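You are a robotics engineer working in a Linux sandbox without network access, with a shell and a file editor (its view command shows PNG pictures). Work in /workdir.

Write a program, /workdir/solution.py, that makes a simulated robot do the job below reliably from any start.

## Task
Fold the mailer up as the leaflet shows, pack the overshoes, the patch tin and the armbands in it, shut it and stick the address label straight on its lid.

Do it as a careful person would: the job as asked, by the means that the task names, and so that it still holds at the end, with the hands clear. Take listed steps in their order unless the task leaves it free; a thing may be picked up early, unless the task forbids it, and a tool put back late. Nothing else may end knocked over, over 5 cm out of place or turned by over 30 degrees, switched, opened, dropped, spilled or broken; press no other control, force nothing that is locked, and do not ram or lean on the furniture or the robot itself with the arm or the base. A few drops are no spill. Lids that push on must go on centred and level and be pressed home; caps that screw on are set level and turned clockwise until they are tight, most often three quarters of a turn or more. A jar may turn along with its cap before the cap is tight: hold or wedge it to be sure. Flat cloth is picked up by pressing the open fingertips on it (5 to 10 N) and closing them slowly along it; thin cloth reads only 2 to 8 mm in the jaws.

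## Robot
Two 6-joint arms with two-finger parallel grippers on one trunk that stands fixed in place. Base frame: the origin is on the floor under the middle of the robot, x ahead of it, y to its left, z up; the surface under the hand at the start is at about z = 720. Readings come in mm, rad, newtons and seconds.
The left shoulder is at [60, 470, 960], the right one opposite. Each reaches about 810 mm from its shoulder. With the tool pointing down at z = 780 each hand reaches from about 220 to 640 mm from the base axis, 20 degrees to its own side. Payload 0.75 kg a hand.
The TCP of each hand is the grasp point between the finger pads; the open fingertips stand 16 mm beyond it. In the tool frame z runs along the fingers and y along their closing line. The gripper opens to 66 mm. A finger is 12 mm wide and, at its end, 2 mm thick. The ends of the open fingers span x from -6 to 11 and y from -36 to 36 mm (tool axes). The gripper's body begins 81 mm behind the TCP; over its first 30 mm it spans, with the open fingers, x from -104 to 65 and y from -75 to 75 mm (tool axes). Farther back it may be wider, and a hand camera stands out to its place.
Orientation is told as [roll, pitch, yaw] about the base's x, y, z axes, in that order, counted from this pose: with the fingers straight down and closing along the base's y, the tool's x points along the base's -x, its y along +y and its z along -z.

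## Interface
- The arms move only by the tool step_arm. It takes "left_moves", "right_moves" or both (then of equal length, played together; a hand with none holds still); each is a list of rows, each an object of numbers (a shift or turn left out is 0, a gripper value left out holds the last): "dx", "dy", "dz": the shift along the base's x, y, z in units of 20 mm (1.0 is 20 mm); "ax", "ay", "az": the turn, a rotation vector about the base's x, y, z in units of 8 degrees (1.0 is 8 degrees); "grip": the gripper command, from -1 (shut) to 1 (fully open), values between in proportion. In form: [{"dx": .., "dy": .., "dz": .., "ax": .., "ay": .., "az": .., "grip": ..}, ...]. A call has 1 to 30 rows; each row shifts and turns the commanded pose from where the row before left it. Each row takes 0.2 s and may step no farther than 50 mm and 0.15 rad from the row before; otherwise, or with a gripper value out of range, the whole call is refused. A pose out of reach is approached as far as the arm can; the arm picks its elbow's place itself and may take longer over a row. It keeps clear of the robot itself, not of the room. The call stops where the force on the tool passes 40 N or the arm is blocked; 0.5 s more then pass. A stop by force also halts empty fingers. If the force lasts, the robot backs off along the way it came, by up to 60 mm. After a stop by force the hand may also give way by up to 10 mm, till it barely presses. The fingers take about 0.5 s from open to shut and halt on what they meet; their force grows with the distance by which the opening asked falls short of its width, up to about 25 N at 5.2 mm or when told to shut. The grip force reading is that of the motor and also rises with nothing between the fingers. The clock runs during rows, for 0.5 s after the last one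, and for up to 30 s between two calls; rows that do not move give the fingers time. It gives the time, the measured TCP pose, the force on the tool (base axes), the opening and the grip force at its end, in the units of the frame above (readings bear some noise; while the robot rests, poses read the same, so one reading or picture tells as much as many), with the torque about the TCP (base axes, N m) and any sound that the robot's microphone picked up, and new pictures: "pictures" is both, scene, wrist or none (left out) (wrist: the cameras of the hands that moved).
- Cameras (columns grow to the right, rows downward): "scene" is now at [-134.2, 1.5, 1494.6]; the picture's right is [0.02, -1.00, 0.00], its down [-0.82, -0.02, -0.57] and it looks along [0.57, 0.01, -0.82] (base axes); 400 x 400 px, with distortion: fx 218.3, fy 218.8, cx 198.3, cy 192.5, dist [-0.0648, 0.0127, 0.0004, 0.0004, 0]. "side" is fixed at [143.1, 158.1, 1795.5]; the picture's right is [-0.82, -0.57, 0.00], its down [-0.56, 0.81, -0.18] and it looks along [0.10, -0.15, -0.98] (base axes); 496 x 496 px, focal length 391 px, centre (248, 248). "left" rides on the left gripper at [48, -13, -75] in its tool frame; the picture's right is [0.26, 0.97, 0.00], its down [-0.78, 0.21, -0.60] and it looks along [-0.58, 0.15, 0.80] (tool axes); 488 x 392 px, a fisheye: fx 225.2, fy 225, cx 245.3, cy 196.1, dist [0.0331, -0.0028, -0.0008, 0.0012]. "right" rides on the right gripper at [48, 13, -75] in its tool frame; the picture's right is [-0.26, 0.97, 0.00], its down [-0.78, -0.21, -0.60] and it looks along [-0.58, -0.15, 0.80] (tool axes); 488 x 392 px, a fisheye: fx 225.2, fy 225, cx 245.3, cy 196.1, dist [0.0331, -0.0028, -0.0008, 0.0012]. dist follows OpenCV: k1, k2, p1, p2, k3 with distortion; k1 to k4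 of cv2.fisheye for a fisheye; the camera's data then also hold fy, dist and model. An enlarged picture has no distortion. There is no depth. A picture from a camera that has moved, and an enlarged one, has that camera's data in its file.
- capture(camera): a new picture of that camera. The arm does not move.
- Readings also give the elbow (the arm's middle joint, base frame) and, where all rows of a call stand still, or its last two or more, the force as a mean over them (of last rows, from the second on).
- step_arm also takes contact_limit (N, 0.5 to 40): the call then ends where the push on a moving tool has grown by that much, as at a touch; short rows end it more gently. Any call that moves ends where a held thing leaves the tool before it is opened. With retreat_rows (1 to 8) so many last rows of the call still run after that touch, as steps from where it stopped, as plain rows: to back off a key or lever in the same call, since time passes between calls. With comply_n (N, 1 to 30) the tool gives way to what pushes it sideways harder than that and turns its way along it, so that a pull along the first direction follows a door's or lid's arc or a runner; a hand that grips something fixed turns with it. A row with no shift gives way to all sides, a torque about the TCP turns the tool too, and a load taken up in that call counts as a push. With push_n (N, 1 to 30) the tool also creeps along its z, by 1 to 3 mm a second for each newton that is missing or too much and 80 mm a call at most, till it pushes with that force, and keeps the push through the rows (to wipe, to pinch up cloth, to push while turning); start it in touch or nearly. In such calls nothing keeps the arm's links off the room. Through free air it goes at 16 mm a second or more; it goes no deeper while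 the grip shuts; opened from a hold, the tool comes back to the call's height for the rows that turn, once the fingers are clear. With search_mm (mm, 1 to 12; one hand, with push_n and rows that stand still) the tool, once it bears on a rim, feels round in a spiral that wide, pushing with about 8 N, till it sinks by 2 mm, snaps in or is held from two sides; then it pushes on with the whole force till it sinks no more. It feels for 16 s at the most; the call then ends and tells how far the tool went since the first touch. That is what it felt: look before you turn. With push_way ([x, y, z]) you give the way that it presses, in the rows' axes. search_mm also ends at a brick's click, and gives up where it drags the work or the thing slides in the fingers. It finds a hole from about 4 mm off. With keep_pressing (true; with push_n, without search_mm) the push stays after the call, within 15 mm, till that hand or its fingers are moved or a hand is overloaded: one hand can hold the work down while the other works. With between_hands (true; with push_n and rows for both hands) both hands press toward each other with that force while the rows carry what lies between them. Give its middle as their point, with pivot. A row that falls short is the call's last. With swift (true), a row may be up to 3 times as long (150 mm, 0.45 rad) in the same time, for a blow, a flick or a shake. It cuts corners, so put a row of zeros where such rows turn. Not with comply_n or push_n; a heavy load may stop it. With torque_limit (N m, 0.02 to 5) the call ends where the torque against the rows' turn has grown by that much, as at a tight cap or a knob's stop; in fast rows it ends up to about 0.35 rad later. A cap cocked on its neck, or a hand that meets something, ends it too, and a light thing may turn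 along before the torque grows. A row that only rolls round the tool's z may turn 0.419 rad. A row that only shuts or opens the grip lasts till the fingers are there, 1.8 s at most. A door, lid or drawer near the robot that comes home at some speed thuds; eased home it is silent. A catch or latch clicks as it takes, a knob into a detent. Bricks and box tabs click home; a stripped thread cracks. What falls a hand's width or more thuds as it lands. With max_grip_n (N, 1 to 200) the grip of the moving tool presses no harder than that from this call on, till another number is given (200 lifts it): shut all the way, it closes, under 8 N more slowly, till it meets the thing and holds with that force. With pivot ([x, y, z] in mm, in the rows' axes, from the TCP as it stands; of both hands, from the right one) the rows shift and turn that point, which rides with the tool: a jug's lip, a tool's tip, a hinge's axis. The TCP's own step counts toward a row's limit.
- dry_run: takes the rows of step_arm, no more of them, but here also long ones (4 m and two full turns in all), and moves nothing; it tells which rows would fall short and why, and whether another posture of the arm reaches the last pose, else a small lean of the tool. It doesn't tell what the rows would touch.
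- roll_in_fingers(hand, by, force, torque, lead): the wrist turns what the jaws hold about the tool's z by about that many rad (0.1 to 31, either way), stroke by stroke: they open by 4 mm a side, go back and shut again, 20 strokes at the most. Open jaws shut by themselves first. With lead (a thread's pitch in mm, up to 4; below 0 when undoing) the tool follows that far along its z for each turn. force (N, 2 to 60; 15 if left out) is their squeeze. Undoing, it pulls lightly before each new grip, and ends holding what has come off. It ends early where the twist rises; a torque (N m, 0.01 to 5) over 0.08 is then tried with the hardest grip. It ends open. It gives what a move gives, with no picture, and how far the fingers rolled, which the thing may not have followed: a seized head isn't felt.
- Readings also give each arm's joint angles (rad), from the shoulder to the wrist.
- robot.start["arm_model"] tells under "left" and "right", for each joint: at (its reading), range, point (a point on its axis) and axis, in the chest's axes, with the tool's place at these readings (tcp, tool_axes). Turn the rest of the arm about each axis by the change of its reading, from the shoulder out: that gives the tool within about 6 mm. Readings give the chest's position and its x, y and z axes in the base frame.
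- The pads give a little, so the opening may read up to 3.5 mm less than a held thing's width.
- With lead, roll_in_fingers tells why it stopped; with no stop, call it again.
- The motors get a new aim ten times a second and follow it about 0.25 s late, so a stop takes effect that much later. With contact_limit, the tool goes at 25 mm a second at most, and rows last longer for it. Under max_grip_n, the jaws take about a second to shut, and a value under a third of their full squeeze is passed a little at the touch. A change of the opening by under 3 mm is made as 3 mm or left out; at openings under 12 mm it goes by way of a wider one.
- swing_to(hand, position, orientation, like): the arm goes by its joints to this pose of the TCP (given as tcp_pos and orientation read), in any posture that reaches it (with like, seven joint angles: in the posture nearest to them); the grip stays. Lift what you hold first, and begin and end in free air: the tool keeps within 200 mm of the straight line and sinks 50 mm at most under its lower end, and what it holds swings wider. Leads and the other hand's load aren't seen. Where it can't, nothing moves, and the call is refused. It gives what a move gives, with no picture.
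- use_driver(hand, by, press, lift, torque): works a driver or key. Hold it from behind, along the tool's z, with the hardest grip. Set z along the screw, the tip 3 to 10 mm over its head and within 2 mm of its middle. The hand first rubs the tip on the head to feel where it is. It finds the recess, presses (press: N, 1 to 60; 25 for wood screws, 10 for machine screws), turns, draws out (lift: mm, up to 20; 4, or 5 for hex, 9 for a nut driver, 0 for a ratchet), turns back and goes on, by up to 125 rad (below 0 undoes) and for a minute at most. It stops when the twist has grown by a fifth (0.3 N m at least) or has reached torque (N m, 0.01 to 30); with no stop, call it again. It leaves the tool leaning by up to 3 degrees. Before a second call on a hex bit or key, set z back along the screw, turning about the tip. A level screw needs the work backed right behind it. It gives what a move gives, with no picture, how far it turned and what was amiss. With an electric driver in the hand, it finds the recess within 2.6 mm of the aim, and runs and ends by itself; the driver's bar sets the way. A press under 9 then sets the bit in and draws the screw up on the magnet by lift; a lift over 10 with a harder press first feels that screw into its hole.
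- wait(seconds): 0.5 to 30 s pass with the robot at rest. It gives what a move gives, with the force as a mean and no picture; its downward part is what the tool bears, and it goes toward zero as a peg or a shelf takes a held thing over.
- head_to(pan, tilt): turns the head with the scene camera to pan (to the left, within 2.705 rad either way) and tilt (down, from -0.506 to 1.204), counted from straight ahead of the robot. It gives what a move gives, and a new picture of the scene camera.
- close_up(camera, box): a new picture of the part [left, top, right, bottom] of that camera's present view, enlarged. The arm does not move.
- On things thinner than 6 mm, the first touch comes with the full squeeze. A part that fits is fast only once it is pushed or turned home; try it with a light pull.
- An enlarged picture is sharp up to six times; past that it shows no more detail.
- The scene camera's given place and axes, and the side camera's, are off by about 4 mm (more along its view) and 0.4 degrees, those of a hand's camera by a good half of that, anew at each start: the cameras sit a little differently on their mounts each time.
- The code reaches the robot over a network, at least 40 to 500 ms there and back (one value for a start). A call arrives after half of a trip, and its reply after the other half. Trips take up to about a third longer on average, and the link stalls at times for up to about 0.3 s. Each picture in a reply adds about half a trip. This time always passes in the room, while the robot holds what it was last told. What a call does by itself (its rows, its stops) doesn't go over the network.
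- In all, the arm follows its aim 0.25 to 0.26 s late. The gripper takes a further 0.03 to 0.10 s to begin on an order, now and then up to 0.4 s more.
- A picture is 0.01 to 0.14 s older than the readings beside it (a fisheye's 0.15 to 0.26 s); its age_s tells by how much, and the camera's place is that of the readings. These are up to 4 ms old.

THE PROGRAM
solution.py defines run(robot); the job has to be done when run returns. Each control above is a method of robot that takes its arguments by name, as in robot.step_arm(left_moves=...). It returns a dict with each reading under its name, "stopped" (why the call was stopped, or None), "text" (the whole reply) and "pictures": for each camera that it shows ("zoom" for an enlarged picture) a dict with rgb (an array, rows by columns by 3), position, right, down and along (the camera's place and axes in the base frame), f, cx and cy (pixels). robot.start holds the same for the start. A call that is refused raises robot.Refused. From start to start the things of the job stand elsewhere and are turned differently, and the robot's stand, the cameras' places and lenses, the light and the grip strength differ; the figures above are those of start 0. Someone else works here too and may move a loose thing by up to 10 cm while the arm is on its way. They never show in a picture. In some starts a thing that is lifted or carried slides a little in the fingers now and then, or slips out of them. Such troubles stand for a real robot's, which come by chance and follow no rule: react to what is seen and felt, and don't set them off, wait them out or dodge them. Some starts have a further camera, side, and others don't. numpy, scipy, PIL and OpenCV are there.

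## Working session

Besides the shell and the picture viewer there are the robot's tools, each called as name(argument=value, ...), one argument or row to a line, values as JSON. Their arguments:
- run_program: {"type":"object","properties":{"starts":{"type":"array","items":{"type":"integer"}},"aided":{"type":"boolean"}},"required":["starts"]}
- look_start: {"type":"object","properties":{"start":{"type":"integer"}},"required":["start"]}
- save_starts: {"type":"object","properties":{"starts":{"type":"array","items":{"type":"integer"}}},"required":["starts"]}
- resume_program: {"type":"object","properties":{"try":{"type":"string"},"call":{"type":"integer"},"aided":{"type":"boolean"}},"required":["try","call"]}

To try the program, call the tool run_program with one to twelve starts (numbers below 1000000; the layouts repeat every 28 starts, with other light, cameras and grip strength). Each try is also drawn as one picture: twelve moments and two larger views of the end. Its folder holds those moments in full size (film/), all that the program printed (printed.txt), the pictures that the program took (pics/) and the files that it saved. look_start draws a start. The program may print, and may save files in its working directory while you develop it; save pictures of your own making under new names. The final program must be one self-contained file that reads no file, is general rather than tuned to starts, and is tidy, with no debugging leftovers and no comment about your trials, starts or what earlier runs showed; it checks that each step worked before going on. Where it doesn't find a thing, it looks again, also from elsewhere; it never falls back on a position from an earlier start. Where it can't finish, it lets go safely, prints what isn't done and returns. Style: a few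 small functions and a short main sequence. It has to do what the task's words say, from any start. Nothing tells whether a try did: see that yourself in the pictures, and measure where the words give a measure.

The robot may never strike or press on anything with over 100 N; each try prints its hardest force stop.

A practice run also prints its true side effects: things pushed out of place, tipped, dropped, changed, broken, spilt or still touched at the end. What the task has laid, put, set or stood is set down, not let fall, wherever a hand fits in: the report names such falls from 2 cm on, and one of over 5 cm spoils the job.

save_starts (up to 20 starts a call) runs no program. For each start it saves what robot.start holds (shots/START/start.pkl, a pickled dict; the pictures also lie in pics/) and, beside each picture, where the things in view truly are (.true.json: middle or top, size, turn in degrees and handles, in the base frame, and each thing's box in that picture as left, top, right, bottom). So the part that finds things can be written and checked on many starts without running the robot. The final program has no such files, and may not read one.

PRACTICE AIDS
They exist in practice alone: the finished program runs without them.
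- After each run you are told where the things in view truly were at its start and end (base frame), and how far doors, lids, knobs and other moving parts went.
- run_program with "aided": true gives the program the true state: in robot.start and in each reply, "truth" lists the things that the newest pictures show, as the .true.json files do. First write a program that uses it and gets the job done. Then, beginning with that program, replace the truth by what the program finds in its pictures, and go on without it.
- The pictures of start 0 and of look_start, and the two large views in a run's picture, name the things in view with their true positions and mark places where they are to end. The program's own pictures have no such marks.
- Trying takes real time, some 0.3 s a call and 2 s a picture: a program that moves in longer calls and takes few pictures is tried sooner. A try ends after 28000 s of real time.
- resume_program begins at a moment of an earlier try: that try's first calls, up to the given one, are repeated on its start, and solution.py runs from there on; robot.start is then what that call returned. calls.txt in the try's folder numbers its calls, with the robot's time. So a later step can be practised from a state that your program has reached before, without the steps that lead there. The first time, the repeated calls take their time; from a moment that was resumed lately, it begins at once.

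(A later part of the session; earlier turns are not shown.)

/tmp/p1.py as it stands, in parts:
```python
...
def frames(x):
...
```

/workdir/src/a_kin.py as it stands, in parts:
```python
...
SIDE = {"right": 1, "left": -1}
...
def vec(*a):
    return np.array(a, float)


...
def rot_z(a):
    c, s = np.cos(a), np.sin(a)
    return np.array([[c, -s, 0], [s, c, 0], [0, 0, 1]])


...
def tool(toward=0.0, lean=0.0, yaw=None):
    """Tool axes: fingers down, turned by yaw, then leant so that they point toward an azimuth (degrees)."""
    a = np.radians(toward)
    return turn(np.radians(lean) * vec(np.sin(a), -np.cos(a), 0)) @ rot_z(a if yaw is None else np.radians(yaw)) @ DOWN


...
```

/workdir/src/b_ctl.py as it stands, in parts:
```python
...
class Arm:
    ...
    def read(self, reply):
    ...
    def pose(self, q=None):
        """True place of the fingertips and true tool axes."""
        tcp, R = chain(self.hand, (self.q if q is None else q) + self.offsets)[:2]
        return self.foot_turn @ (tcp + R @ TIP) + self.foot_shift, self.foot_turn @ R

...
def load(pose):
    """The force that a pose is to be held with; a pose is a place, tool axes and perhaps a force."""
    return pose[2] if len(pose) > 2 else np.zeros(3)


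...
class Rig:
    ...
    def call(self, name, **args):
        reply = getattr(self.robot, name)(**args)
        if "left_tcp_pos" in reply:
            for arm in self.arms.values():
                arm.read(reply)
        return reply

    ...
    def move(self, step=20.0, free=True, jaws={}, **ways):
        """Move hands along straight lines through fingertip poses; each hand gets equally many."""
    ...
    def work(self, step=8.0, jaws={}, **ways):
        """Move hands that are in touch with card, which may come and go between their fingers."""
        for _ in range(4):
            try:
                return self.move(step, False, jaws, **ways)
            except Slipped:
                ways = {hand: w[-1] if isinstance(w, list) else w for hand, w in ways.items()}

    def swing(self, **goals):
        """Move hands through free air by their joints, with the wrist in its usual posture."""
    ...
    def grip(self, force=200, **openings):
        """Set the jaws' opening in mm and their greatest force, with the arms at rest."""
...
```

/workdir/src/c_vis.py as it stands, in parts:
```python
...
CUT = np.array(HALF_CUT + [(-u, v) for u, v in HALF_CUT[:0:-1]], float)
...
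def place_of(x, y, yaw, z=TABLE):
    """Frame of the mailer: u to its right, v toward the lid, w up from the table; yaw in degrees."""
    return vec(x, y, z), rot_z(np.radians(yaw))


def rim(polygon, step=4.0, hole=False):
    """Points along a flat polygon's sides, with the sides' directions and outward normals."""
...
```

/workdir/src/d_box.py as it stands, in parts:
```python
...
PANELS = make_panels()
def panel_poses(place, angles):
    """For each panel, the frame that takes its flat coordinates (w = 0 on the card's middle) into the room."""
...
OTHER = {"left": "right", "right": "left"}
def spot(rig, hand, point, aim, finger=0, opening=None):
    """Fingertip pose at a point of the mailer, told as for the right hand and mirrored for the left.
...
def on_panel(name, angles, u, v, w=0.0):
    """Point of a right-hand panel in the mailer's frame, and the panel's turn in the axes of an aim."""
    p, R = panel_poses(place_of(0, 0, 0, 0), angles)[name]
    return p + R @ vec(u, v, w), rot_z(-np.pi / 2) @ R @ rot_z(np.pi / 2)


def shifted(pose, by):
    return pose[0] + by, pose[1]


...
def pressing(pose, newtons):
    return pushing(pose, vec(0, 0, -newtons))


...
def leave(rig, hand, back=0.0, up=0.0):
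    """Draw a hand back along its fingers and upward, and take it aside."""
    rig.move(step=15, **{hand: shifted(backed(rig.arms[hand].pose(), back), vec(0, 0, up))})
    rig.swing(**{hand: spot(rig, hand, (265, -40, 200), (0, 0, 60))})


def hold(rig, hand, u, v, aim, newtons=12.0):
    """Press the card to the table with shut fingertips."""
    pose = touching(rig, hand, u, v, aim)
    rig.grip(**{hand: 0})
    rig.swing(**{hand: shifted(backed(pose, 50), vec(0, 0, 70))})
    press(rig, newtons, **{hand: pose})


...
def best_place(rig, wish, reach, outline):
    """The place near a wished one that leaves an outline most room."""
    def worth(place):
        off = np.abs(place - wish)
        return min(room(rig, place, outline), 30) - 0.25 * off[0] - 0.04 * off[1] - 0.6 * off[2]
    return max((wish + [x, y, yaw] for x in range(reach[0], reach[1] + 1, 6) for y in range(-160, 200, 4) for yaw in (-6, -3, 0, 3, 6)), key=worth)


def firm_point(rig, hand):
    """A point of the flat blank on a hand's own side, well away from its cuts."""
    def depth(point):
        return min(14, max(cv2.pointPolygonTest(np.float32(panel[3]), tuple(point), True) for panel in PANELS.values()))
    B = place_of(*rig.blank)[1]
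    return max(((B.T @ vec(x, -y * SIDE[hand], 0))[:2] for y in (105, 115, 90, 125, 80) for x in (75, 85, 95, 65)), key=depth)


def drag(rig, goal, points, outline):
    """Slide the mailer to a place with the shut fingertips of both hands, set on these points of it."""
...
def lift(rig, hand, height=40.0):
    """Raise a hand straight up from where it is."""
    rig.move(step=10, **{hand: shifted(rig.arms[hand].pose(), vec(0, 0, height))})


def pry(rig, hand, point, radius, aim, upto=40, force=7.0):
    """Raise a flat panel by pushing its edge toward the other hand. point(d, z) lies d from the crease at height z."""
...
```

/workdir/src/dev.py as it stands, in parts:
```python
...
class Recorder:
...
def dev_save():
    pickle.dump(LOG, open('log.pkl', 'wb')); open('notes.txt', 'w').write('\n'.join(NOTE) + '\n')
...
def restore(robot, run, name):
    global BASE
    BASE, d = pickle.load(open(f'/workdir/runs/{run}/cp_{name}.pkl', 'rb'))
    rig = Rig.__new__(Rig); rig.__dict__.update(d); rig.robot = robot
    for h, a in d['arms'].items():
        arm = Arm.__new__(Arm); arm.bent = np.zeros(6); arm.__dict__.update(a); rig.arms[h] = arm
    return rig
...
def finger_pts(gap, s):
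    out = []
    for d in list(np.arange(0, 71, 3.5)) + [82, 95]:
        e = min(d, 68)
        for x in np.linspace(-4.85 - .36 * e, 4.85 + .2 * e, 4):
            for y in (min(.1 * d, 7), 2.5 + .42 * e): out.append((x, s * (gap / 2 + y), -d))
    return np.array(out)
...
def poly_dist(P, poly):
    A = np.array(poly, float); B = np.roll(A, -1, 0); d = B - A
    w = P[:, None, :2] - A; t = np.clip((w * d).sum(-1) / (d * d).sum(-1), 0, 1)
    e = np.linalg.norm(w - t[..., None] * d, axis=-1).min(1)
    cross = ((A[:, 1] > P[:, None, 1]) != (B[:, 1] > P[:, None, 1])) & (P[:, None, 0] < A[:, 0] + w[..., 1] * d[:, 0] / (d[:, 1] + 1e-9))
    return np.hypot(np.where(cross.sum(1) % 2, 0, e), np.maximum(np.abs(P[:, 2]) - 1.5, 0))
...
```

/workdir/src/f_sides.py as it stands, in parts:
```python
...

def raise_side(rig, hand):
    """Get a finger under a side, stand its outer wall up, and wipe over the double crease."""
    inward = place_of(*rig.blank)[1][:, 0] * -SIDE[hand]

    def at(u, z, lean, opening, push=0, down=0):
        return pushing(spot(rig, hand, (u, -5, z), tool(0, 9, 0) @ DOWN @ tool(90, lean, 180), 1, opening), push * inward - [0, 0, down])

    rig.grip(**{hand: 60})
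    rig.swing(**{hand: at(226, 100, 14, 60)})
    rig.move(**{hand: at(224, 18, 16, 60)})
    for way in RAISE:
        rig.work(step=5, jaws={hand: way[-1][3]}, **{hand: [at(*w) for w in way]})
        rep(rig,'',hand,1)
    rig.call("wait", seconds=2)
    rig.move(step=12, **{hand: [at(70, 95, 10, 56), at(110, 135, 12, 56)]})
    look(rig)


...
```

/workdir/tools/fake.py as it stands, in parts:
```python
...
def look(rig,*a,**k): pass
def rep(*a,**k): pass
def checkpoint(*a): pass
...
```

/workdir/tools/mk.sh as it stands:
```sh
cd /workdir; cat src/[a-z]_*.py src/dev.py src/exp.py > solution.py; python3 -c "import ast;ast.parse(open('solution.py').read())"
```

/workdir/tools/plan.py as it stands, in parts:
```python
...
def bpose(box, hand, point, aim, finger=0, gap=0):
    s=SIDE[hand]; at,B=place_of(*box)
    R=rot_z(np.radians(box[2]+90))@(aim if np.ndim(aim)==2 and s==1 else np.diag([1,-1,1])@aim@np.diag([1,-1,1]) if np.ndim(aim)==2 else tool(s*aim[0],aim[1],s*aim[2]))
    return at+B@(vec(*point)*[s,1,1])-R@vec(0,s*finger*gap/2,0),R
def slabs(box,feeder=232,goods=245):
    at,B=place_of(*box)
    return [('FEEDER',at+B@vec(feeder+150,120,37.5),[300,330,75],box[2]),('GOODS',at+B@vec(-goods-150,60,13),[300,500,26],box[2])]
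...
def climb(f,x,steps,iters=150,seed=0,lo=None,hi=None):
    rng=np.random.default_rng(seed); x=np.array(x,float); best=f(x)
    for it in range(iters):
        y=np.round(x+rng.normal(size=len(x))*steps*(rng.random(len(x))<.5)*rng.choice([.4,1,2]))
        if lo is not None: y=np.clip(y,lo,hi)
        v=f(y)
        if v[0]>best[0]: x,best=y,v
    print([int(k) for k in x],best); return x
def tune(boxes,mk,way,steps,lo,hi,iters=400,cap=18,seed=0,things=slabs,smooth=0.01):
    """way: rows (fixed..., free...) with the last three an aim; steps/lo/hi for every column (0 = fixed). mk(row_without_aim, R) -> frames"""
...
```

```bash
cd /workdir; cat src/c_vis.py; cat runs/046_start9/notes.txt | cut -c1-220 | head -70
```

```text
# ---------------------------------------------------------------- cameras and edges

AXES = ("right", "down", "along")


def project(pic, points):
    """Pixel positions of points."""
    d = np.asarray(points, float) - pic["position"]
    x, y, z = (d @ pic[k] for k in AXES)
    k = pic.get("dist")
    if pic.get("model") == "fisheye":
        r = np.hypot(x, y) + 1e-9
        t = np.arctan2(r, z)
        s = t * (1 + t**2 * (k[0] + t**2 * (k[1] + t**2 * (k[2] + t**2 * k[3])))) / r
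    else:
        z = np.maximum(z, 1e-3)
        r2 = np.minimum((x * x + y * y) / (z * z), 3.0)
        s = (1.0 if k is None else 1 + r2 * (k[0] + r2 * k[1])) / z
    return np.stack([pic["cx"] + pic["f"] * s * x, pic["cy"] + pic.get("fy", pic["f"]) * s * y], -1)


def nudged(pic, by):
    """The same picture with its camera shifted (mm) and turned (degrees)."""
    R = turn(np.radians(by[3:6]))
    return {**pic, "position": pic["position"] + by[:3], **{k: R @ pic[k] for k in AXES}}


def carried(pic, pose):
    """A picture whose camera is given in the frame 'pose', with the camera in the outer frame."""
    return {**pic, "position": pose[0] + pose[1] @ pic["position"], **{k: pose[1] @ pic[k] for k in AXES}}


def inverse(pose):
    return -pose[1].T @ pose[0], pose[1].T


def sample(image, at):
    """Image values at pixel positions; NaN outside."""
    if image.ndim == 3:
        return np.stack([sample(image[..., k], at) for k in range(image.shape[2])], -1)
    return map_coordinates(image, [at[..., 1], at[..., 0]], order=1, cval=np.nan)


def smooth(pic):
    if "smooth" not in pic:
        pic["smooth"] = cv2.GaussianBlur(pic["rgb"].astype(np.float32), (0, 0), 0.7)
    return pic["smooth"]


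def tealness(rgb):
    """About 0.25 on the card, near 0 on grey and black things, about -0.35 on wood."""
    return (rgb[..., 1] - rgb[..., 0]) / (rgb[..., 1] + rgb[..., 0] + 12)


def seek_edges(pic, points, along, outward, reach, score):
    """Search across model edges for the best step in the picture: its place, the direction searched, and success."""
    at = project(pic, points)
    t = project(pic, points + along) - at
    n = unit(np.c_[t[:, 1], -t[:, 0]])
    n *= np.where(((project(pic, points + outward) - at) * n).sum(1) < 0, -1, 1)[:, None]
    s = np.arange(-reach - 3, reach + 3.1, 0.5)
    strip = sample(smooth(pic), at[:, None] + s[:, None] * n[:, None])
    s = s[6:-6]
    step = np.nan_to_num(score(strip[:, :-12], strip[:, 4:-8], strip[:, 8:-4], strip[:, 12:]))
    step *= 1 - 0.4 * np.abs(s) / reach
    best = step.max(1)
    weight = np.maximum(step - 0.6 * best[:, None], 0) * (np.abs(s - s[step.argmax(1), None]) < 2)
    return at + ((weight @ s) / (weight.sum(1) + 1e-9))[:, None] * n, n, best > 1


def card_to_wood(deep, inner, outer, far):
    return (tealness(inner) - tealness(outer)) / 0.1 * (tealness(deep) > 0.08) * (tealness(far) < -0.12)


def dark_to_light(deep, inner, outer, far):
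    return np.linalg.norm(outer - inner, axis=-1) / 10 * (deep.max(-1) < 100) * (outer.max(-1) > inner.max(-1))


def fit_edges(views, guess, spread, reaches, score):
    """Fit parameters to edges. views(x) lists (picture, points, along, outward); spread is the guess's uncertainty.

    Gives the parameters, the square root of their information, and the count of edge points that agree."""
    x = guess = np.array(guess, float)
    for reach in reaches:
        found = [seek_edges(*view, reach, score) for view in views(x)]

        def misfit(x):
            off = [((project(view[0], view[1][ok]) - at[ok]) * n[ok]).sum(1) for view, (at, n, ok) in zip(views(x), found)]
            return np.concatenate(off)

        for _ in range(3):
            off = misfit(x)
            slope = np.stack([(misfit(x + 0.01 * e) - off) / 0.01 for e in np.eye(len(x))], 1)
            weight = 1 / np.sqrt(1 + (off / max(0.5, reach / 5)) ** 2)
            A = np.vstack([slope * weight[:, None], np.diag(1 / np.asarray(spread, float))])
            x = x - np.linalg.lstsq(A, np.r_[off * weight, (x - guess) / spread], rcond=None)[0]
    return x, np.linalg.qr(slope * weight[:, None], mode="r"), int((np.abs(misfit(x)) < 1).sum())


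def top_view(pic, xs, ys, z):
    """The picture as seen from above on a level plane, indexed [x, y]."""
    x, y = np.meshgrid(xs, ys, indexing="ij")
    return sample(smooth(pic), project(pic, np.stack([x, y, np.full_like(x, z)], -1)))


def scene_zoom(rig, point, half):
    """An enlarged picture of the head's camera around a point, with its calibrated pose."""
    whole = rig.scene
    u, v = project(whole, point)
    size = whole["rgb"].shape[0]
    w = np.clip(whole["f"] * half / ((point - whole["position"]) @ whole["along"]), size / 12, size / 2)
    u, v = np.clip([u, v], w, size - w)
    box = [int(round(k)) for k in (u - w, v - w, u + w, v + w)]
    return nudged(rig.call("close_up", camera="scene", box=box)["pictures"]["zoom"], rig.scene_error)


def hand_picture(rig, hand):
    """A picture of a hand's camera, with the camera given from the fingertips in tool axes."""
    reply = rig.call("wait", seconds=0.5)
    pic = rig.call("capture", camera=hand)["pictures"][hand]
    R = Rotation.from_euler("xyz", reply[hand + "_orientation"]).as_matrix() @ DOWN
    return carried(pic, inverse((reply[hand + "_tcp_pos"] + R @ TIP, R)))


def hand_look(rig, hand):
    """A picture of a hand's camera, with its calibrated pose."""
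    arm = rig.arms[hand]
    pic = nudged(hand_picture(rig, hand), arm.mount)
    return carried(pic, arm.pose())


# ---------------------------------------------------------------- the flat blank, and calibration on it

SHEET = 722.0   # height at which the flat card's edges show
HALF_CUT = [(0, -106), (5.2, -107.1), (9.1, -111.1), (11.2, -116.7), (90, -116.7), (92, -114.5), (114.7, -113),
            (139.3, -98.6), (139.3, -61.1), (135.5, -57), (156.7, -55.4), (156.8, -51.2), (223.4, -48), (223.5, -39),
            (226.4, -36.5), (226.4, -20), (223.5, -17), (223.5, 17), (226.4, 20), (226.4, 36.5), (223.5, 39),
            (223.4, 48), (156.8, 51.2), (156.7, 55.4), (135.5, 57), (139.3, 61.1), (139.3, 98.8), (114.8, 113),
            (91.7, 114.7), (90.5, 120.6), (99.4, 124.3), (108, 130), (118.2, 139.8), (127.6, 151.5), (135.6, 164),
            (135.5, 195.5), (82.8, 214.7), (82.6, 221.6), (77.2, 222), (77.1, 256.7), (75.6, 263.9), (71.7, 270.1),
            (64, 276), (55.8, 277.8)]
CUT = np.array(HALF_CUT + [(-u, v) for u, v in HALF_CUT[:0:-1]], float)
SLOTS = [np.array([(84.1, 17.1), (84.1, 39.5), (88.8, 39.5), (88.8, 17.1)]) * [a, b] for a in (1, -1) for b in (1, -1)]


def place_of(x, y, yaw, z=TABLE):
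    """Frame of the mailer: u to its right, v toward the lid, w up from the table; yaw in degrees."""
    return vec(x, y, z), rot_z(np.radians(yaw))


def rim(polygon, step=4.0, hole=False):
    """Points along a flat polygon's sides, with the sides' directions and outward normals."""
    after = np.roll(polygon, -1, 0)
    sense = np.sign((polygon[:, 0] * after[:, 1] - after[:, 0] * polygon[:, 1]).sum()) * (-1 if hole else 1)
    rows = []
    for a, b in zip(polygon, after):
        n, t = int(np.linalg.norm(b - a) / step), unit(b - a)
        rows += [[(*(a + (k + 0.5) / n * (b - a)), 0), (*t, 0), (t[1] * sense, -t[0] * sense, 0)] for k in range(n)]
    return np.array(rows).transpose(1, 0, 2)


def put(edges, pose):
    return edges[0] @ pose[1].T + pose[0], edges[1] @ pose[1].T, edges[2] @ pose[1].T


BLANK_EDGES = np.concatenate([rim(CUT)] + [rim(slot, hole=True) for slot in SLOTS], 1)


def finger_edges(gap):
    """The three straight outlines of each finger that its camera sees, from the fingertips."""
    lines = [((4.87, 2.5, 0), (8.2, 16.8, -40), (1, 1, 0)), ((4.87, 0, 0), (-9.7, 0, 0), (0, -1, 1)),
             ((-4.84, 0, 0), (-17.9, 4.9, -50), (-1, -1, 0))]
    rows = [np.array([vec(*a) + t * vec(*d) + [0, gap / 2, 0], unit(vec(*d)), unit(vec(*n))]) * [1, s, 1]
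            for s in (1, -1) for a, d, n in lines for t in np.linspace(0.15, 0.9, 7)]
    return np.array(rows).transpose(1, 0, 2)


def search_blank(pic):
    """Rough place of the flat blank in a picture, and how well it fits."""
    xs, ys = np.arange(-100.0, 900, 5), np.arange(-700.0, 700, 5)
    teal = np.nan_to_num(tealness(top_view(pic, xs, ys, SHEET)))
    votes = ((teal > 0.08) * 1.0 - (teal < -0.12)).astype(np.float32)
    best = (-np.inf,)
    for yaw in range(-180, 180, 3):
        shape = np.zeros((129, 129), np.uint8)
        corners = CUT @ rot_z(np.radians(yaw))[:2, :2].T / 5 + 64
        cv2.fillPoly(shape, [np.round(corners[:, ::-1] * 16).astype(np.int32)], 1, shift=4)
        pattern = 2.0 * shape - cv2.dilate(shape, np.ones((7, 7), np.uint8))
        match = cv2.matchTemplate(votes, pattern.astype(np.float32), cv2.TM_CCORR) / np.abs(pattern).sum()
        i, j = np.unravel_index(match.argmax(), match.shape)
        best = max(best, (match[i, j], xs[i + 64], ys[j + 64], yaw))
    return vec(*best[1:]), best[0]


def fit_blank(pics, guess, reaches=(10, 5, 3)):
    def views(x):
        return [(pic, *put(BLANK_EDGES, place_of(*x, SHEET))) for pic in pics]
    x, _, count = fit_edges(views, guess, [20, 20, 8], reaches, card_to_wood)
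    return x, count


def camera_on_blank(pics, blank, spread, reaches):
    """Pose of a camera in the blank's frame, from its pictures of the blank, and that pose's weight."""
    pics = [carried(pic, inverse(place_of(*blank, SHEET))) for pic in pics]
    x, weight, count = fit_edges(lambda x: [(nudged(pic, x), *BLANK_EDGES) for pic in pics], np.zeros(6), spread,
                                 reaches, card_to_wood)
    return (nudged(pics[0], x), weight) if count > 70 else None


def camera_misfit(pic, blank, seen):
    pic = carried(pic, inverse(place_of(*blank, SHEET)))
    axes, seen_axes = (np.stack([p[k] for k in AXES], 1) for p in (pic, seen[0]))
    off = np.r_[pic["position"] - seen[0]["position"], np.degrees(turn_of(axes @ seen_axes.T))]
    noise = np.diag([0.3, 0.3, 0.3, 0.1, 0.1, 0.1]) ** 2 + np.linalg.inv(seen[1].T @ seen[1] + 1e-6 * np.eye(6))
    return np.linalg.solve(np.linalg.cholesky(noise), off)


def solve_errors(rig, blank, scene_pics, shots):
    """One fit of the blank's place and of the errors of both arms and all cameras. shots: (hand, q, gap, picture)."""
    scene = camera_on_blank(scene_pics, blank, [8, 8, 8, 0.8, 0.8, 0.8], (6, 3, 3))
    seen, mounts = [], {}
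    for hand, arm in rig.arms.items():
        own = [(q, gap, pic) for h, q, gap, pic in shots if h == hand]
        mounts[hand] = fit_edges(lambda x: [(nudged(pic, x), *finger_edges(gap)) for _, gap, pic in own], np.zeros(6),
                                 [4, 4, 4, 0.3, 0.3, 0.3], (14, 6, 3), dark_to_light)[:2]
        for q, _, pic in own:
            fit = camera_on_blank([carried(nudged(pic, mounts[hand][0]), arm.pose(q))], blank, [15, 15, 15, 5, 5, 5],
                                  (40, 25, 12, 6, 3, 3))
            if fit:
                seen.append((hand, q, pic, fit))
    if scene is None or any(sum(s[0] == hand for s in seen) < 4 for hand in SIDE):
        return None
    spread = np.r_[[30, 30, 10], [4, 4, 4, 0.4, 0.4, 0.4], ([1.5, 1, 1, 4, 3, 3] + [4] * 3 + [0.5] * 3 + [3] * 3 + [0.3] * 3) * 2]
    start = np.r_[blank, np.zeros(42)]

    def misfit(x):
        out = [(x - start) / spread, camera_misfit(nudged(scene_pics[0], x[3:9]), x[:3], scene)]
        for k, (hand, arm) in enumerate(rig.arms.items()):
            arm.set_errors(x[9 + 18 * k:27 + 18 * k])
            out.append(mounts[hand][1] @ (arm.mount - mounts[hand][0]) / 2)
        for hand, q, pic, fit in seen:
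            arm = rig.arms[hand]
            out.append(camera_misfit(carried(nudged(pic, arm.mount), arm.pose(q)), x[:3], fit))
        return np.concatenate(out)

    x = least_squares(misfit, start, x_scale=spread, max_nfev=8).x
    x = least_squares(misfit, x, x_scale=spread, loss="soft_l1", f_scale=2, max_nfev=8).x
    left_over = np.sqrt(np.mean(misfit(x)[len(x):] ** 2))
    rig.scene_error = x[3:9]
    note("calibration", len(seen), round(left_over, 2), x[:9], "\n", x[9:27], "\n", x[27:])
    return x[:3] if left_over < 3 else None


REST = {"left": (vec(270, 470, 960), tool()), "right": (vec(270, -470, 960), tool())}
# fingertips from the blank's middle (x, y to the hand's own side, z), and the tool's azimuth, lean and yaw
SURVEY = [((70, 170, 170), (0, 0, 0)), ((40, 130, 130), (110, 35, 60)), ((30, 90, 110), (70, 22, 110)),
          ((60, 150, 120), (120, 45, 140)), ((110, 130, 150), (10, 30, 40)), ((90, 100, 120), (60, 20, -30)),
          ((40, 170, 200), (60, 0, 70))]


def calibrate(rig):
    """Find the blank and take the arms' and cameras' errors from pictures of it."""
    rig.swing(**REST)
    rig.scene = rig.call("head_to", pan=0.0, tilt=1.0)["pictures"]["scene"]
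    rig.scene_error = np.zeros(6)
    blank, match = search_blank(scene_zoom(rig, vec(380, 0, TABLE), 480))
    note("search", blank, match)
    at, R = place_of(*blank)
    blank, _ = fit_blank([scene_zoom(rig, at + R @ vec(0, 80, 0), 290)], blank)
    tiles = [scene_zoom(rig, at + R @ vec(u, v, 0), 150) for u, v in ((-120, 10), (120, 10), (0, 190))]
    shots = []
    for hand, s in SIDE.items():
        for (x, y, z), (toward, lean, yaw) in SURVEY:
            goal = vec(320 + x, 0.5 * blank[1] - s * y, TABLE + z), tool(s * toward, lean, s * yaw)
            if rig.arms[hand].solve(*goal) is not None:
                rig.swing(**{hand: goal})
                pic = hand_picture(rig, hand)
                shots.append((hand, rig.arms[hand].q, rig.arms[hand].gap, pic))
        rig.swing(**{hand: REST[hand]})
    blank = solve_errors(rig, blank, tiles, shots)
    for arm in rig.arms.values():
        arm.goal = arm.pose()
    return blank


[111] route [368.  28. -90.] [32, 34, 31, 22, 13, 9, 3, 7]
[117]   CLEAR drag:745<move_ahead:784 {'R rail-lid': 5, 'R rail-R wing': 6}
[122] look bawa=34 mailer@[365.0, 25.0, 722.0],-89.0,0
[122] CHECKPOINT dragged
[129] look Lwato=14 Linwa=3 bawa=34 mailer@[365.0, 25.0, 721.0],-89.0,0
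[131] push [142.4 -79.   -0.2] [-6.4 21.1 18.5] 66.1
[132]       Lwato=14 Linwa=3 bawa=34 mailer@[366.0, 27.0, 721.0],-89.0,0
[134] pried [120.  -79.7  40.5] [-1.4  1.9 -7.8] 66.1
[135]       Lfrea=18 Lwato=14 Linwa=3 bawa=34 mailer@[366.0, 28.0, 721.0],-89.0,0
[137] look Lfrea=18 Lwato=14 Linwa=3 bawa=34 mailer@[366.0, 28.0, 721.0],-89.0,0
[145] look Lfrea=29 bawa=34 Lwato=14 Linwa=3 mailer@[363.0, 20.0, 721.0],-89.0,0
[147] pinched [ 97.  -99.4  10.8] [ 2.  -1.9  0.6] 2.0
[148]       Lfrea=52 bawa=34 Lwato=14 Linwa=3 mailer@[363.0, 20.0, 721.0],-89.0,0
[150] lifted [ 96.7 -84.7  34.6] [-8.9  3.9 -0.7] 3.2
[151]       Lfrea=58 frwa=32 bawa=34 Lwato=14 Linwa=3 mailer@[363.0, 21.0, 721.0],-89.0,0
[154] look frwa=15 bawa=34 Lfrea=31 Lwato=14 Linwa=3 mailer@[363.0, 21.0, 721.0],-89.0,0
[154] CHECKPOINT lifted
[156]   CLEAR raise_front_wall:872<part2:1204 {'L rail-deck': 5}
[159] up [ 39.8 -55.8  49. ] [-9.9  8.8  3.7] 41.5
[160]       frwa=88 Lfrea=31 bawa=34 Rouwa=1 Lwato=13 Linwa=3 mailer@[364.0, 20.0, 721.0],-89.0,0
[162] look frwa=48 bawa=34 Lfrea=31 Rouwa=1 Lwato=13 mailer@[364.0, 20.0, 721.0],-89.0,0
[164] CHECKPOINT front
[172] look frwa=48 Lliwi=2 bawa=34 Lfrea=31 mailer@[361.0, 20.0, 721.0],-89.0,0
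[182] look Lliwi=-23 li=2 bawa=57 mailer@[343.0, 16.0, 722.0],-80.0,0
[183] over [56.8 12.1 44.7] [-8.7 11.4  8.6] 0.0
[184]       Rwato=-1 Rinwa=1 Lliwi=-24 bawa=134 li=1 mailer@[340.0, 16.0, 722.0],-79.0,0
[186] [53.6 17.7 34.8] [-2.8 -0.2 -7.4]
[188] [54.3 14.3 33. ] [-3.8 -0.3 -4.2]
[190] [54.8 12.1 33. ] [-3.7 -0.6 -1. ]
[192] [55.5  9.8 39. ] [-2.3 -0.9 -6.7]
[194] [52.2 13.  34.9] [-2.9  0.1 -6.3]
[196] [53.4 12.2 33.4] [-3.   0.6 -3.7]
[198] [54.5 11.2 32.3] [-2.5  0.6  0. ]
[200] [57.5  9.8 37.4] [-1.  -0.7 -3.3]
[200] held [57.5  9.8 37.4] [ 3.  -2.4 -6.5] 0.0
[201]       Rwato=-1 Rinwa=1 Lbaea=-4 bawa=135 Lliwi=-24 Rbaea=-4 li=1 mailer@[328.0, 16.0, 722.0],-75.0,0
[202]   CLEAR set_crease:912<crease_back_wall:934 {'L fish-L wing': 0, 'L rail-flap': 1}
[208] look Linwa=3 Rinwa=1 Lliwi=-24 Lfrea=31 Lwato=14 Rbaea=-4 mailer@[324.0, 11.0, 722.0],-77.0,0
[208] CHECKPOINT back
[209]   CLEAR take_front_wall:887<part2:1206 swing {'R finger-flap': 0}
[210]   CLEAR take_front_wall:888<part2:1206 {'R fish-flap': 0, 'R rail-flap': 0, 'R fish-lid': 0, 'R motor-flap': 0}
[211]   CLEAR take_front_wall:889<part2:1206 {'R fish-lid': 0, 'R motor-flap': 0, 'R mount-lid': 0, 'R rail-deck': -1, 'R fish-flap': 0}
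[212]   CLEAR take_front_wall:890<part2:1206 {'R fish-lid': 0, 'R motor-flap': 0, 'R rail-flap': 0, 'R d405-R wing': 0, 'R mount-lid': 0, 'R fish-flap': 0}
[213] up [ 29.  -48.8   3.5] [-10.8 -11.9  11.3] 12.5
[214]       frwa=76 bawa=78 Rbaea=-4 Lfrea=31 li=1 mailer@[326.0, 15.0, 721.0],-78.0,0
[215]   CLEAR take_front_wall:893<part2:1206 {'R d405-R wing': 0, 'R motor-flap': 0, 'R mount-R wing': 0, 'R fish-flap': 0, 'R fish-lid': 0}
[216] taken [ 32.3 -54.6   3.3] [ -9.9 -17.3  19.1] 3.8
[217]       frwa=84 bawa=77 Rbaea=-4 Lfrea=31 mailer@[325.0, 16.0, 721.0],-78.0,0
[217] CHECKPOINT taken
```

```bash
cd /workdir; cp src/f_sides.py old_f_sides2.py
cat > src/e_fold.py <<'EOF'
# ---------------------------------------------------------------- the front and back wall and their ears

FLAT = rim(CUT, 8.0)[0][:, :2]
NARROW = np.clip(FLAT[np.abs(FLAT[:, 1]) < 120], -218, 218)


def lay_straight(rig):
    """Turn the flat blank to face the robot, with room for a finger beside its ends."""
    fingers = [(-250, -12), (-250, 25), (-185, 165), (-185, 195), (280, -20), (280, 32)]
    goal = best_place(rig, vec(300, 0, -90), (-24, 24), np.vstack([FLAT, fingers]))
    drag(rig, goal, {hand: firm_point(rig, hand) for hand in SIDE}, FLAT)


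def move_ahead(rig):
    """Slide the mailer away from the robot's deck, so that the hands can get at its front."""
    goal = best_place(rig, vec(388, 0, -90), (0, 0), np.vstack([NARROW, [(250, -20), (250, 32)]]))
    drag(rig, goal, {hand: (120 * s, 0) for hand, s in SIDE.items()}, NARROW)


def lift_side(rig, hand, force=7):
    """Pry the end of a side off the table and bend it up, so that a finger can get under it later."""
    def at(d, z, lean=12):
        return spot(rig, hand, (160 + d, 0, z), (90, lean, 0), -1)

    rig.grip(**{hand: 60})
    rig.swing(**{hand: at(70, 110)})
    hold(rig, OTHER[hand], 10, 0, (90, 10, -90))
    look(rig)
    pry(rig, hand, lambda d, z: (160 + d, 0, z), 63.5, (90, 12, 0), 48, force)
    rig.work(step=5, **{hand: [at(69, 6), at(57, 10), at(44, 26), at(30, 39), at(18, 47)]})
    rig.call("wait", seconds=2)
    rep(rig,'bent',hand,-1)
    rig.move(step=12, **{hand: [at(45, 45), at(62, 60), at(62, 110)]})
    rig.angles.update({hand + " top": 15, hand + " inner": 15})
    lift(rig, OTHER[hand], 70)
    look(rig)


def raise_back_wall(rig):
    """Pry the lid's left wing up, take it in the jaws and raise the back wall by it."""
    def left(*args):
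        return spot(rig, "left", *args)

    def wing(back, fold, depth=25):
        p, R = on_panel("right wing", {"back": back, "right wing": fold}, 82.3 + depth, 178)
        return left(p, R @ rot_z(np.radians(back / 10)) @ tool(90, 90, 0))

    rig.grip(left=60)
    rig.swing(left=left((145, 180, 70), (90, 12, 0), -1))
    hold(rig, "right", 30, 180, (70, 33, 70))
    look(rig)
    pry(rig, "left", lambda d, z: (82.3 + d, 180, z), 53.3, (90, 12, 0), 44, 5)
    rig.move(left=[left((146, 180, 14), (90, 30, 0), -1), left((152, 180, 15), (90, 55, 0), -1)])
    look(rig)
    rig.move(left=left((148, 178, 4), (90, 55, 0), -1))
    rig.work(left=left((104, 178, 3), (90, 55, 0), -1))
    lift(rig, "right")
    hold(rig, "right", 20, -5, (0, 10, -90))
    look(rig)
    rig.work(step=5, jaws={"left": 14}, left=wing(0, 44))
    rig.grip(left=0)
    rig.move(step=10, free=False, left=[wing(b, 44 - 0.8 * b) for b in range(10, 81, 10)])
    rig.call("wait", seconds=8)
    rep(rig,'up','left')
    rig.move(step=10, free=False, left=[wing(65, -10), wing(50, 0)])
    rig.grip(left=25)
    rig.angles["back"] = 38
    rig.move(left=wing(50, 3, 85))
    leave(rig, "left", 20, 30)
    leave(rig, "right", 20, 80)
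    look(rig)


def raise_front_wall(rig, force=10):
    """Pry the front wall up and push it upright."""
    def edge(d, z, u=48, opening=None):
        return spot(rig, "left", (u, -54 - d, z), (58, 14, -90), -1, opening)

    rig.grip(left=60)
    rig.swing(left=edge(70, 110, 30))
    hold(rig, "right", 0, 5, (105, 36, -100), 20)
    look(rig)
    pry(rig, "left", lambda d, z: (27, -54 - d, z), 62.7, (0, 10, -90), 48, force)
    look(rig)
    rig.move(left=edge(70, 7))
    rig.work(step=5, left=[edge(57, 10), edge(44, 26), edge(30, 39)])
    rig.work(step=5, jaws={"left": 40}, left=[edge(14, 47, 48, 53), edge(0, 49, 48, 46), edge(-12, 48, 48, 40)])
    rig.call("wait", seconds=3)
    rep(rig,'up','left',-1)
    rig.move(left=[edge(20, 50), edge(50, 50), edge(50, 90)])
    rig.angles["front"] = 52
    leave(rig, "right", 20, 80)
    look(rig)


def on_back(rig, angle, u, radius, aim):
    """Pose of the left fingertips on the outer face of the back wall or the lid."""
    return spot(rig, "left", on_panel("back", {"back": angle}, u, 54 + radius, -5)[0], aim)


def crease_back_wall(rig):
    """Push the back wall far over and keep it there, so that it will stand upright by itself."""
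    def way():
        return [on_back(rig, *w) for w in (
            (50, 62, 140, (102, 55, 130)), (75, 58, 140, (113, 52, 143)), (90, 56, 135, (120, 49, 147)), (105, 56, 115, (123, 47, 147)),
            (120, 56, 90, (121, 40, 150)), (133, 56, 70, (119, 37, 153)), (143, 56, 58, (118, 31, 156)))]

    arm = rig.arms["left"]
    outside = on_back(rig, 28, 165, 140, (90, 64, 90))
    rig.grip(left=0)
    rig.swing(left=shifted(outside, vec(0, 0, 40)))
    hold(rig, "right", 148, -10, (30, 40, 75), 22)
    look(rig)
    rig.move(step=10, left=[outside, on_back(rig, 28, 64, 140, (90, 64, 90))])
    for w in way():
        rig.work(step=8, left=w)
        rep(rig,'','left')
    last = on_back(rig, 149, 55, 57, (110, 29, 155))
    for force in (4, 8, 11, 14):
        rig.work(step=4, left=pressing(last, force))
        rig.call("wait", seconds=1)
        if rep(rig,force,'left')['back'] > 148: break
    rig.call("wait", seconds=8)
    rep(rig,'held','left')
    rig.move(step=8, free=False, left=shifted(arm.pose(), vec(0, 0, 15)))
    rig.move(step=15, free=False, left=way()[-3::-1])
    rig.angles["back"] = 86
    leave(rig, "left", 120)
    leave(rig, "right", 20, 80)
    look(rig)


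# the fingertips' way round an ear: the wall's and the ear's angle, their place on the ear, and their aim
EAR_WAYS = {
    "back": ((84, -45, 44, 38, (104, 34, 95)), (85, 0, 44, 38, (80, 30, 82)), (86, 35, 43, 34, (75, 29, 88)), (85, 70, 42, 30, (70, 37, 79)),
             (80, 105, 41, 28, (69, 48, 62)), (72, 135, 40, 28, (67, 56, 63)), (67, 158, 40, 28, (67, 59, 60))),
    "front": tuple((88, angle, 41, height, (100, 9, 180)) for angle, height in (
        (-30, 38), (0, 34), (35, 30), (70, 28), (105, 28), (135, 28), (152, 28)))}


def on_ear(rig, hand, wall, tilt, angle, radius, height, aim):
    """Pose of the fingertips on the outer face of an ear."""
    name, v = f"right {wall} ear", (54 + height) * (1 if wall == "back" else -1)
    return spot(rig, hand, on_panel(name, {wall: tilt, name: angle}, 90 + radius, v, -6)[0], aim)


def fold_ear(rig, hand, wall):
    """Swing an ear round its crease and keep it there for a while."""
    way = [on_ear(rig, hand, wall, *w) for w in EAR_WAYS[wall]]
    over = [on_ear(rig, hand, wall, tilt, angle, 58, 66, aim) for tilt, angle, _, _, aim in EAR_WAYS[wall][2::-1]]
    rig.grip(**{hand: 0})
    rig.swing(**{hand: shifted(over[0], vec(0, 0, 50))})
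    rig.move(step=15, **{hand: over + way[:1]})
    rig.work(step=8, **{hand: way[1:]})
    rig.call("wait", seconds=5)
    rep(rig,wall+' ear',hand)
    rig.move(step=12, **{hand: way[-2:1:-1] + [shifted(over[0], vec(0, 0, 50))]})
    rig.angles[f"{hand} {wall} ear"] = 90
    look(rig)


def fold_back_ear(rig, hand):
    """Fold a back ear in while the other hand presses the base down and keeps the lid from tipping forward."""
    other = OTHER[hand]
    way = [spot(rig, other, point, (90, 25, -90)) for point in ((60, -52, 140), (32, -40, 55), (25, -27, 20), (25, -15, 12), (25, -15, 5))]
    rig.grip(**{other: 0})
    rig.swing(**{other: way[0]})
    rig.move(step=12, **{other: way[1:4]})
    rig.move(step=6, free=False, **{other: pressing(way[4], 12)})
    look(rig)
    fold_ear(rig, hand, "back")
    leave(rig, hand, 20, 30)
    rig.move(step=10, **{other: way[3]})
    rig.move(**{other: way[2::-1]})
    leave(rig, other)


def take_front_wall(rig, hand):
    """Straddle the front wall and shut the jaws, so that they stand it upright and hold the mailer by it."""
    def at(v, z, opening):
        return spot(rig, hand, (36, v, z), (90, 14, -90), 1, opening)

    rig.grip(**{hand: 66})
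    rig.swing(**{hand: at(-40, 110, 66)})
    rig.move(**{hand: [at(-40, 60, 66), at(-42, 12, 66)]})
    rig.work(step=5, **{hand: pressing(at(-44, 4, 66), 4)})
    rig.work(step=3, jaws={hand: 12}, **{hand: pressing(at(-49, 4, 12), 4)})
    rig.grip(**{hand: 0})
    rig.work(step=5, **{hand: pressing(at(-52.5, 4, 3), 10)})
    rig.angles["front"] = 90
    rep(rig,'taken',hand)
EOF
python3 - <<'EOF'
import re
s=open('/workdir/src/f_sides.py').read()
s=s[s.index('def raise_side'):]
s='# ---------------------------------------------------------------- the side walls\n\n'+s
open('/workdir/src/f_sides.py','w').write(s)
EOF
cat > src/exp.py <<'EOF'
def run(robot):
    robot=Recorder(robot)
    try:
        rig=restore(robot,'064_start9','straight')
        lift_side(rig,'left',4.5); lift_side(rig,'right',7); checkpoint(rig,'sides')
        raise_back_wall(rig); checkpoint(rig,'raised')
        move_ahead(rig); look(rig); checkpoint(rig,'ahead')
        raise_front_wall(rig); checkpoint(rig,'front')
        crease_back_wall(rig); checkpoint(rig,'back')
        for hand in SIDE: fold_back_ear(rig,hand)
        look(rig); checkpoint(rig,'ears')
    except Exception: print(traceback.format_exc()[-300:])
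    finally: dev_save()
EOF
sed -i 's/^def rep(\*a,\*\*k): pass/def rep(*a,**k): return collections.defaultdict(float)/' tools/fake.py
python3 tools/fake.py "find_obstacles(rig); lay_straight(rig); lift_side(rig,'left'); lift_side(rig,'right'); raise_back_wall(rig); move_ahead(rig); raise_front_wall(rig); crease_back_wall(rig); fold_back_ear(rig,'right'); fold_back_ear(rig,'left'); take_front_wall(rig,'right'); fold_ear(rig,'left','front')" 9 0 2>&1 | cut -c1-250
```

```text
press:688<hold:706 R rail-deck 4@9x1
leave:697<raise_back_wall:859 R rail-deck 6@9x1
drag:756<move_ahead:806 R rail-R wing 0@9x1; R rail-lid 0@9x1; L rail-L wing 4@0x1; L rail-lid 4@0x1
drag:761<move_ahead:806 R rail-lid 0@9x1; R rail-R wing 1@9x1
crease_back_wall:900 swing L rail-leaflet 2@0x2
crease_back_wall:903 L rail-leaflet -17@0x2
work:275<crease_back_wall:905 L rail-leaflet -12@0x2
fold_back_ear:957 L rail-L wing 0@0x2; L rail-lid 0@0x2; R rail-R wing 0@0x2; R rail-lid 0@0x2
fold_back_ear:958 L rail-L wing 0@0x2; L rail-lid 0@0x2; R rail-lid 0@0x2; R rail-R wing 0@0x2
work:275<fold_ear:943 R d405-flap 5@0x2; R d405-R wing 5@0x2; L d405-flap 5@0x2; L d405-L wing 5@0x2
fold_back_ear:962 L rail-L wing 0@0x2; L rail-lid 0@0x2; R rail-lid 0@0x2; R rail-R wing 0@0x2
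raise_back_wall:844 L rail-overshoes -4@0x1
work:275<raise_back_wall:845 L rail-overshoes -4@0x1
raise_back_wall:851 L rail-overshoes 6@0x1
time 328
```

```bash
cd /workdir; cat > /tmp/p5.py <<'EOF'
exec(open('/workdir/tools/plan.py').read())
boxes=[(388,60,-90),(388,-60,-90)]
_js=joint_score
def joint_score(boxes,frames,things=slabs):
    w=_js(boxes,frames,things)
    angles,hands=frames[0]; box=boxes[0]; p,R=bpose(box,'left',*hands['left'])
    F=np.vstack([finger_pts(0,s) for s in (1,-1)]); F=F[F[:,2]<-24]@R.T+p
    P=panel_poses(place_of(*box),angles)
    d=min(poly_dist((F-P[n][0])@P[n][1],PANELS[n][3]).min() for n in ('lid','left wing','back','left back ear'))
    return min(w,(round(float(d*2),1),'finger'))
def mk(wall,angle,u,r,R):
    return [({'back':wall,'front':52,'left inner':28,'right inner':28},{'left':(on_panel('back',{'back':angle},u,54+r,-6)[0],R),'right':((148,-10,5),(30,40,75))})]
way=[(36,26,64,115,90,64,90),(50,50,62,120,102,55,130),(75,75,58,135,113,52,143),(90,90,56,135,120,49,147),(105,105,56,115,123,47,147),(120,120,56,90,121,40,150),(133,133,56,70,119,37,153),(149,149,55,57,110,29,155)]
import sys
tune(boxes,mk,way,[0,0,2,4,8,4,10],[0,0,50,57,0,0,-180],[0,0,68,140,220,85,260],iters=int(sys.argv[1]),cap=16,seed=int(sys.argv[2]))
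EOF
(time python3 /tmp/p5.py 700 0) & python3 /tmp/p5.py 700 1; wait; python3 - <<'EOF'
import json
for s in range(28):
    T=json.load(open(f'/workdir/shots/{s}/pics/000_scene.true.json')) if 0 else None
EOF
ls shots/9 shots/9/pics
```

```text
(36, 26, 62, 105, (107, 45, 139)), (50, 50, 62, 103, (109, 44, 136)), (75, 75, 59, 102, (119, 43, 141)), (90, 90, 58, 104, (127, 40, 146)), (105, 105, 55, 100, (135, 37, 149)), (120, 120, 56, 100, (138, 36, 152)), (133, 133, 57, 100, (137, 37, 151)), (149, 149, 55, 99, (139, 37, 149))
[(-3, 'R fish-FEEDER0'), (-3, 'R fish-FEEDER0'), (-3, 'R fish-FEEDER0'), (-3, 'R fish-FEEDER0'), (-3, 'R fish-FEEDER0'), (-3, 'R fish-FEEDER0'), (-3, 'R fish-FEEDER0')]
(36, 26, 65, 109, (111, 37, 130)), (50, 50, 61, 108, (116, 38, 131)), (75, 75, 57, 112, (120, 40, 129)), (90, 90, 54, 114, (123, 42, 135)), (105, 105, 54, 112, (125, 44, 139)), (120, 120, 51, 111, (127, 45, 138)), (133, 133, 54, 112, (127, 42, 139)), (149, 149, 54, 111, (128, 45, 145))
[(-3, 'R fish-FEEDER0'), (-3, 'R fish-FEEDER0'), (-3, 'R fish-FEEDER0'), (-3, 'R fish-FEEDER0'), (-3, 'R fish-FEEDER0'), (-3, 'R fish-FEEDER0'), (-3, 'R fish-FEEDER0')]
shots/9:
pics
start.pkl

shots/9/pics:
000_left.json
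000_left.png
000_left.true.json
000_right.json
000_right.png
000_right.true.json
000_scene.json
000_scene.png
000_scene.true.json
000_side.json
000_side.png
000_side.true.json
real	0m51.394s
user	0m51.023s
sys	0m0.044s
```

```bash
cd /workdir; cat > /tmp/p6.py <<'EOF'
exec(open('/workdir/tools/plan.py').read())
boxes=[(388,60,-90),(388,-60,-90)]
import sys
def f(x):
    u,v,t,l,y=x; worst=(99,'')
    for b in (36,90,110,125,140,152):
        e=-max(0,b-135)*2.3
        ang={'back':b,'front':52,'left inner':28,'right inner':28,'right back ear':e}
        worst=min(worst,joint_score(boxes,[(ang,{'right':((u,v,5),(t,l,y))})]))
        p,R=bpose(boxes[0],'right',(u,v,5),(t,l,y))
        F=np.vstack([finger_pts(0,s) for s in (1,-1)])@R.T+p
        P=panel_poses(place_of(*boxes[0]),ang)
        d=min(poly_dist((F-P[n][0])@P[n][1],PANELS[n][3]).min() for n in ('right wing','right back ear','right front ear'))
        worst=min(worst,(round(float(d),1),'finger%d'%b))
    return (worst[0]-0.15*max(0,l-30)+0.05*min(v,0),worst[1])
for x0 in ([146,-10,30,40,75],[146,-20,60,35,0],[146,-20,50,35,-60],[146,-20,50,35,170])[int(sys.argv[1])::2]:
    climb(f,x0,[1,5,10,5,15],iters=200,lo=[135,-35,-30,0,-200],hi=[146,20,150,60,200])
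EOF
python3 /tmp/p6.py 0 & python3 /tmp/p6.py 1; wait
```

```text
[145, -17, 58, 23, -40] (np.float64(-0.15000000000000013), 'R fish-R wing0')
[145, -32, 49, 38, 166] (np.float64(5.199999999999999), 'ik0')
[146, 0, 26, 31, 111] (np.float64(0.05000000000000002), 'R d405-R wing0')
[145, -35, 34, 44, -12] (np.float64(4.75), 'finger152')
```

```bash
cd /workdir; cat > /tmp/p6.py <<'EOF'
exec(open('/workdir/tools/plan.py').read())
boxes=[(388,60,-90),(388,-60,-90)]
import sys
def f(x):
    u,v,t,l,y=x; worst=(99,'')
    for b in (36,70,90,110,125,140,152):
        e=-max(0,b-135)*2.3
        ang={'back':b,'front':52,'left inner':28,'right inner':28,'right back ear':e}
        worst=min(worst,joint_score(boxes,[(ang,{'right':((u,v,5),(t,l,y))})],lambda b:slabs(b,240)))
        p,R=bpose(boxes[0],'right',(u,v,5),(t,l,y))
        F=np.vstack([finger_pts(0,s) for s in (1,-1)])@R.T+p
        P=panel_poses(place_of(*boxes[0]),ang)
        d=min(poly_dist((F-P[n][0])@P[n][1],PANELS[n][3]).min() for n in ('right wing','right back ear','right front ear'))
        worst=min(worst,(round(float(d),1),'finger%d'%b))
    return (min(9,worst[0])-0.1*max(0,l-30),worst[1])
print(f([160,-16,30,40,75]),f([149,-20,30,40,75]))
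for x0 in ([149,-22,30,40,75],[149,-22,34,44,-12],[149,-22,49,38,166],[149,-22,20,40,110])[int(sys.argv[1])::2]:
    climb(f,x0,[0,0,10,5,15],iters=200,lo=[135,-35,-30,0,-200],hi=[150,20,150,60,200])
EOF
python3 /tmp/p6.py 0 & python3 /tmp/p6.py 1; wait
```

```text
(1.7999999999999998, 'R fish-FEEDER0') (2.7, 'R d405-flap0')
[149, -22, 32, 40, 70] (np.float64(8.0), 'finger152')
[149, -22, 48, 38, 162] (np.float64(6.8), 'ik0')
(1.7999999999999998, 'R fish-FEEDER0') (2.7, 'R d405-flap0')
[149, -22, 32, 43, -11] (np.float64(7.7), 'finger152')
[149, -22, 16, 28, 88] (0.0, 'R d405-flap0')
```

```bash
cd /workdir; sed -i "s/'right':((148,-10,5),(30,40,75))/'right':((149,-22,5),(32,40,70))/; s/^def mk(wall,angle,u,r,R):/def mk(wall,angle,r,u,R):/; s/^way=.*/way=[(36,26,110,64,107,45,135),(50,50,115,62,109,44,136),(75,75,128,58,119,43,141),(90,90,130,56,127,42,146),(105,105,115,56,130,40,147),(120,120,90,56,125,38,150),(133,133,70,56,119,37,153),(149,149,57,55,110,29,155)]/; s/^tune(.*/tune(boxes,mk,way,[0,0,0,2,8,4,10],[0,0,0,48,0,0,-180],[0,0,0,66,220,85,260],iters=int(sys.argv[1]),cap=14,seed=int(sys.argv[2]),things=lambda b:slabs(b,245))/" /tmp/p5.py; sed -i "s/w=_js(boxes,frames,things)/w=_js(boxes,frames,things)/; 2a IGNORE+=['^right [a-z0-9]*-(?!left [rdmfsw][a-z0-9]*$)']" /tmp/p5.py; python3 /tmp/p5.py 600 0 & python3 /tmp/p5.py 600 1; wait
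```

```text
(36, 26, 110, 54, (91, 56, 133)), (50, 50, 115, 56, (99, 56, 141)), (75, 75, 128, 58, (113, 55, 149)), (90, 90, 130, 57, (124, 70, 134)), (105, 105, 115, 54, (130, 56, 126)), (120, 120, 90, 57, (124, 45, 148)), (133, 133, 70, 56, (118, 39, 152)), (149, 149, 57, 55, (110, 30, 155))
[(0, 'finger'), (0, 'finger'), (0, 'finger'), (5, 'ik0'), (13, 'ik0'), (15, 'ik0'), (15, 'ik0')]
(36, 26, 110, 65, (85, 63, 59)), (50, 50, 115, 66, (102, 70, 69)), (75, 75, 128, 60, (114, 66, 81)), (90, 90, 130, 61, (124, 66, 117)), (105, 105, 115, 64, (136, 42, 138)), (120, 120, 90, 57, (123, 40, 162)), (133, 133, 70, 57, (119, 37, 153)), (149, 149, 57, 55, (110, 29, 155))
[(0, 'finger'), (0, 'finger'), (0, 'finger'), (9, 'ik0'), (14, 'ik0'), (15, 'ik0'), (15, 'ik0')]
```

```bash
cd /workdir; python3 - <<'EOF'
s=open('src/e_fold.py').read()
a=s.index("            (50, 62, 140"); b=s.index("    arm = rig.arms[\"left\"]\n    outside")
s=s[:a]+"""            (50, 62, 108, (102, 55, 132)), (75, 58, 122, (115, 53, 142)), (90, 57, 128, (124, 49, 145)), (105, 56, 115, (129, 45, 146)),
            (120, 57, 90, (124, 42, 152)), (133, 56, 70, (118, 38, 153)), (143, 56, 58, (114, 32, 155)))]

"""+s[b:]
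s=s.replace("on_back(rig, 28, 165, 140, (90, 64, 90))","on_back(rig, 26, 165, 108, (90, 60, 120))").replace("on_back(rig, 28, 64, 140, (90, 64, 90))","on_back(rig, 26, 66, 108, (90, 60, 120))")
s=s.replace('hold(rig, "right", 148, -10, (30, 40, 75), 22)','hold(rig, "right", 149, -22, (32, 40, 70), 22)')
open('src/e_fold.py','w').write(s)
EOF
python3 tools/fake.py "find_obstacles(rig); lay_straight(rig); rig.angles={'back':36,'left inner':28,'right inner':28}; move_ahead(rig); raise_front_wall(rig); crease_back_wall(rig)" 9 0 2>&1 | cut -c1-250; sh tools/mk.sh
```

```text
drag:756<move_ahead:806 R rail-R wing 3@9x1; R rail-lid 3@9x1
drag:761<move_ahead:806 R rail-R wing 5@9x1; R rail-lid 6@9x1
time 108
```

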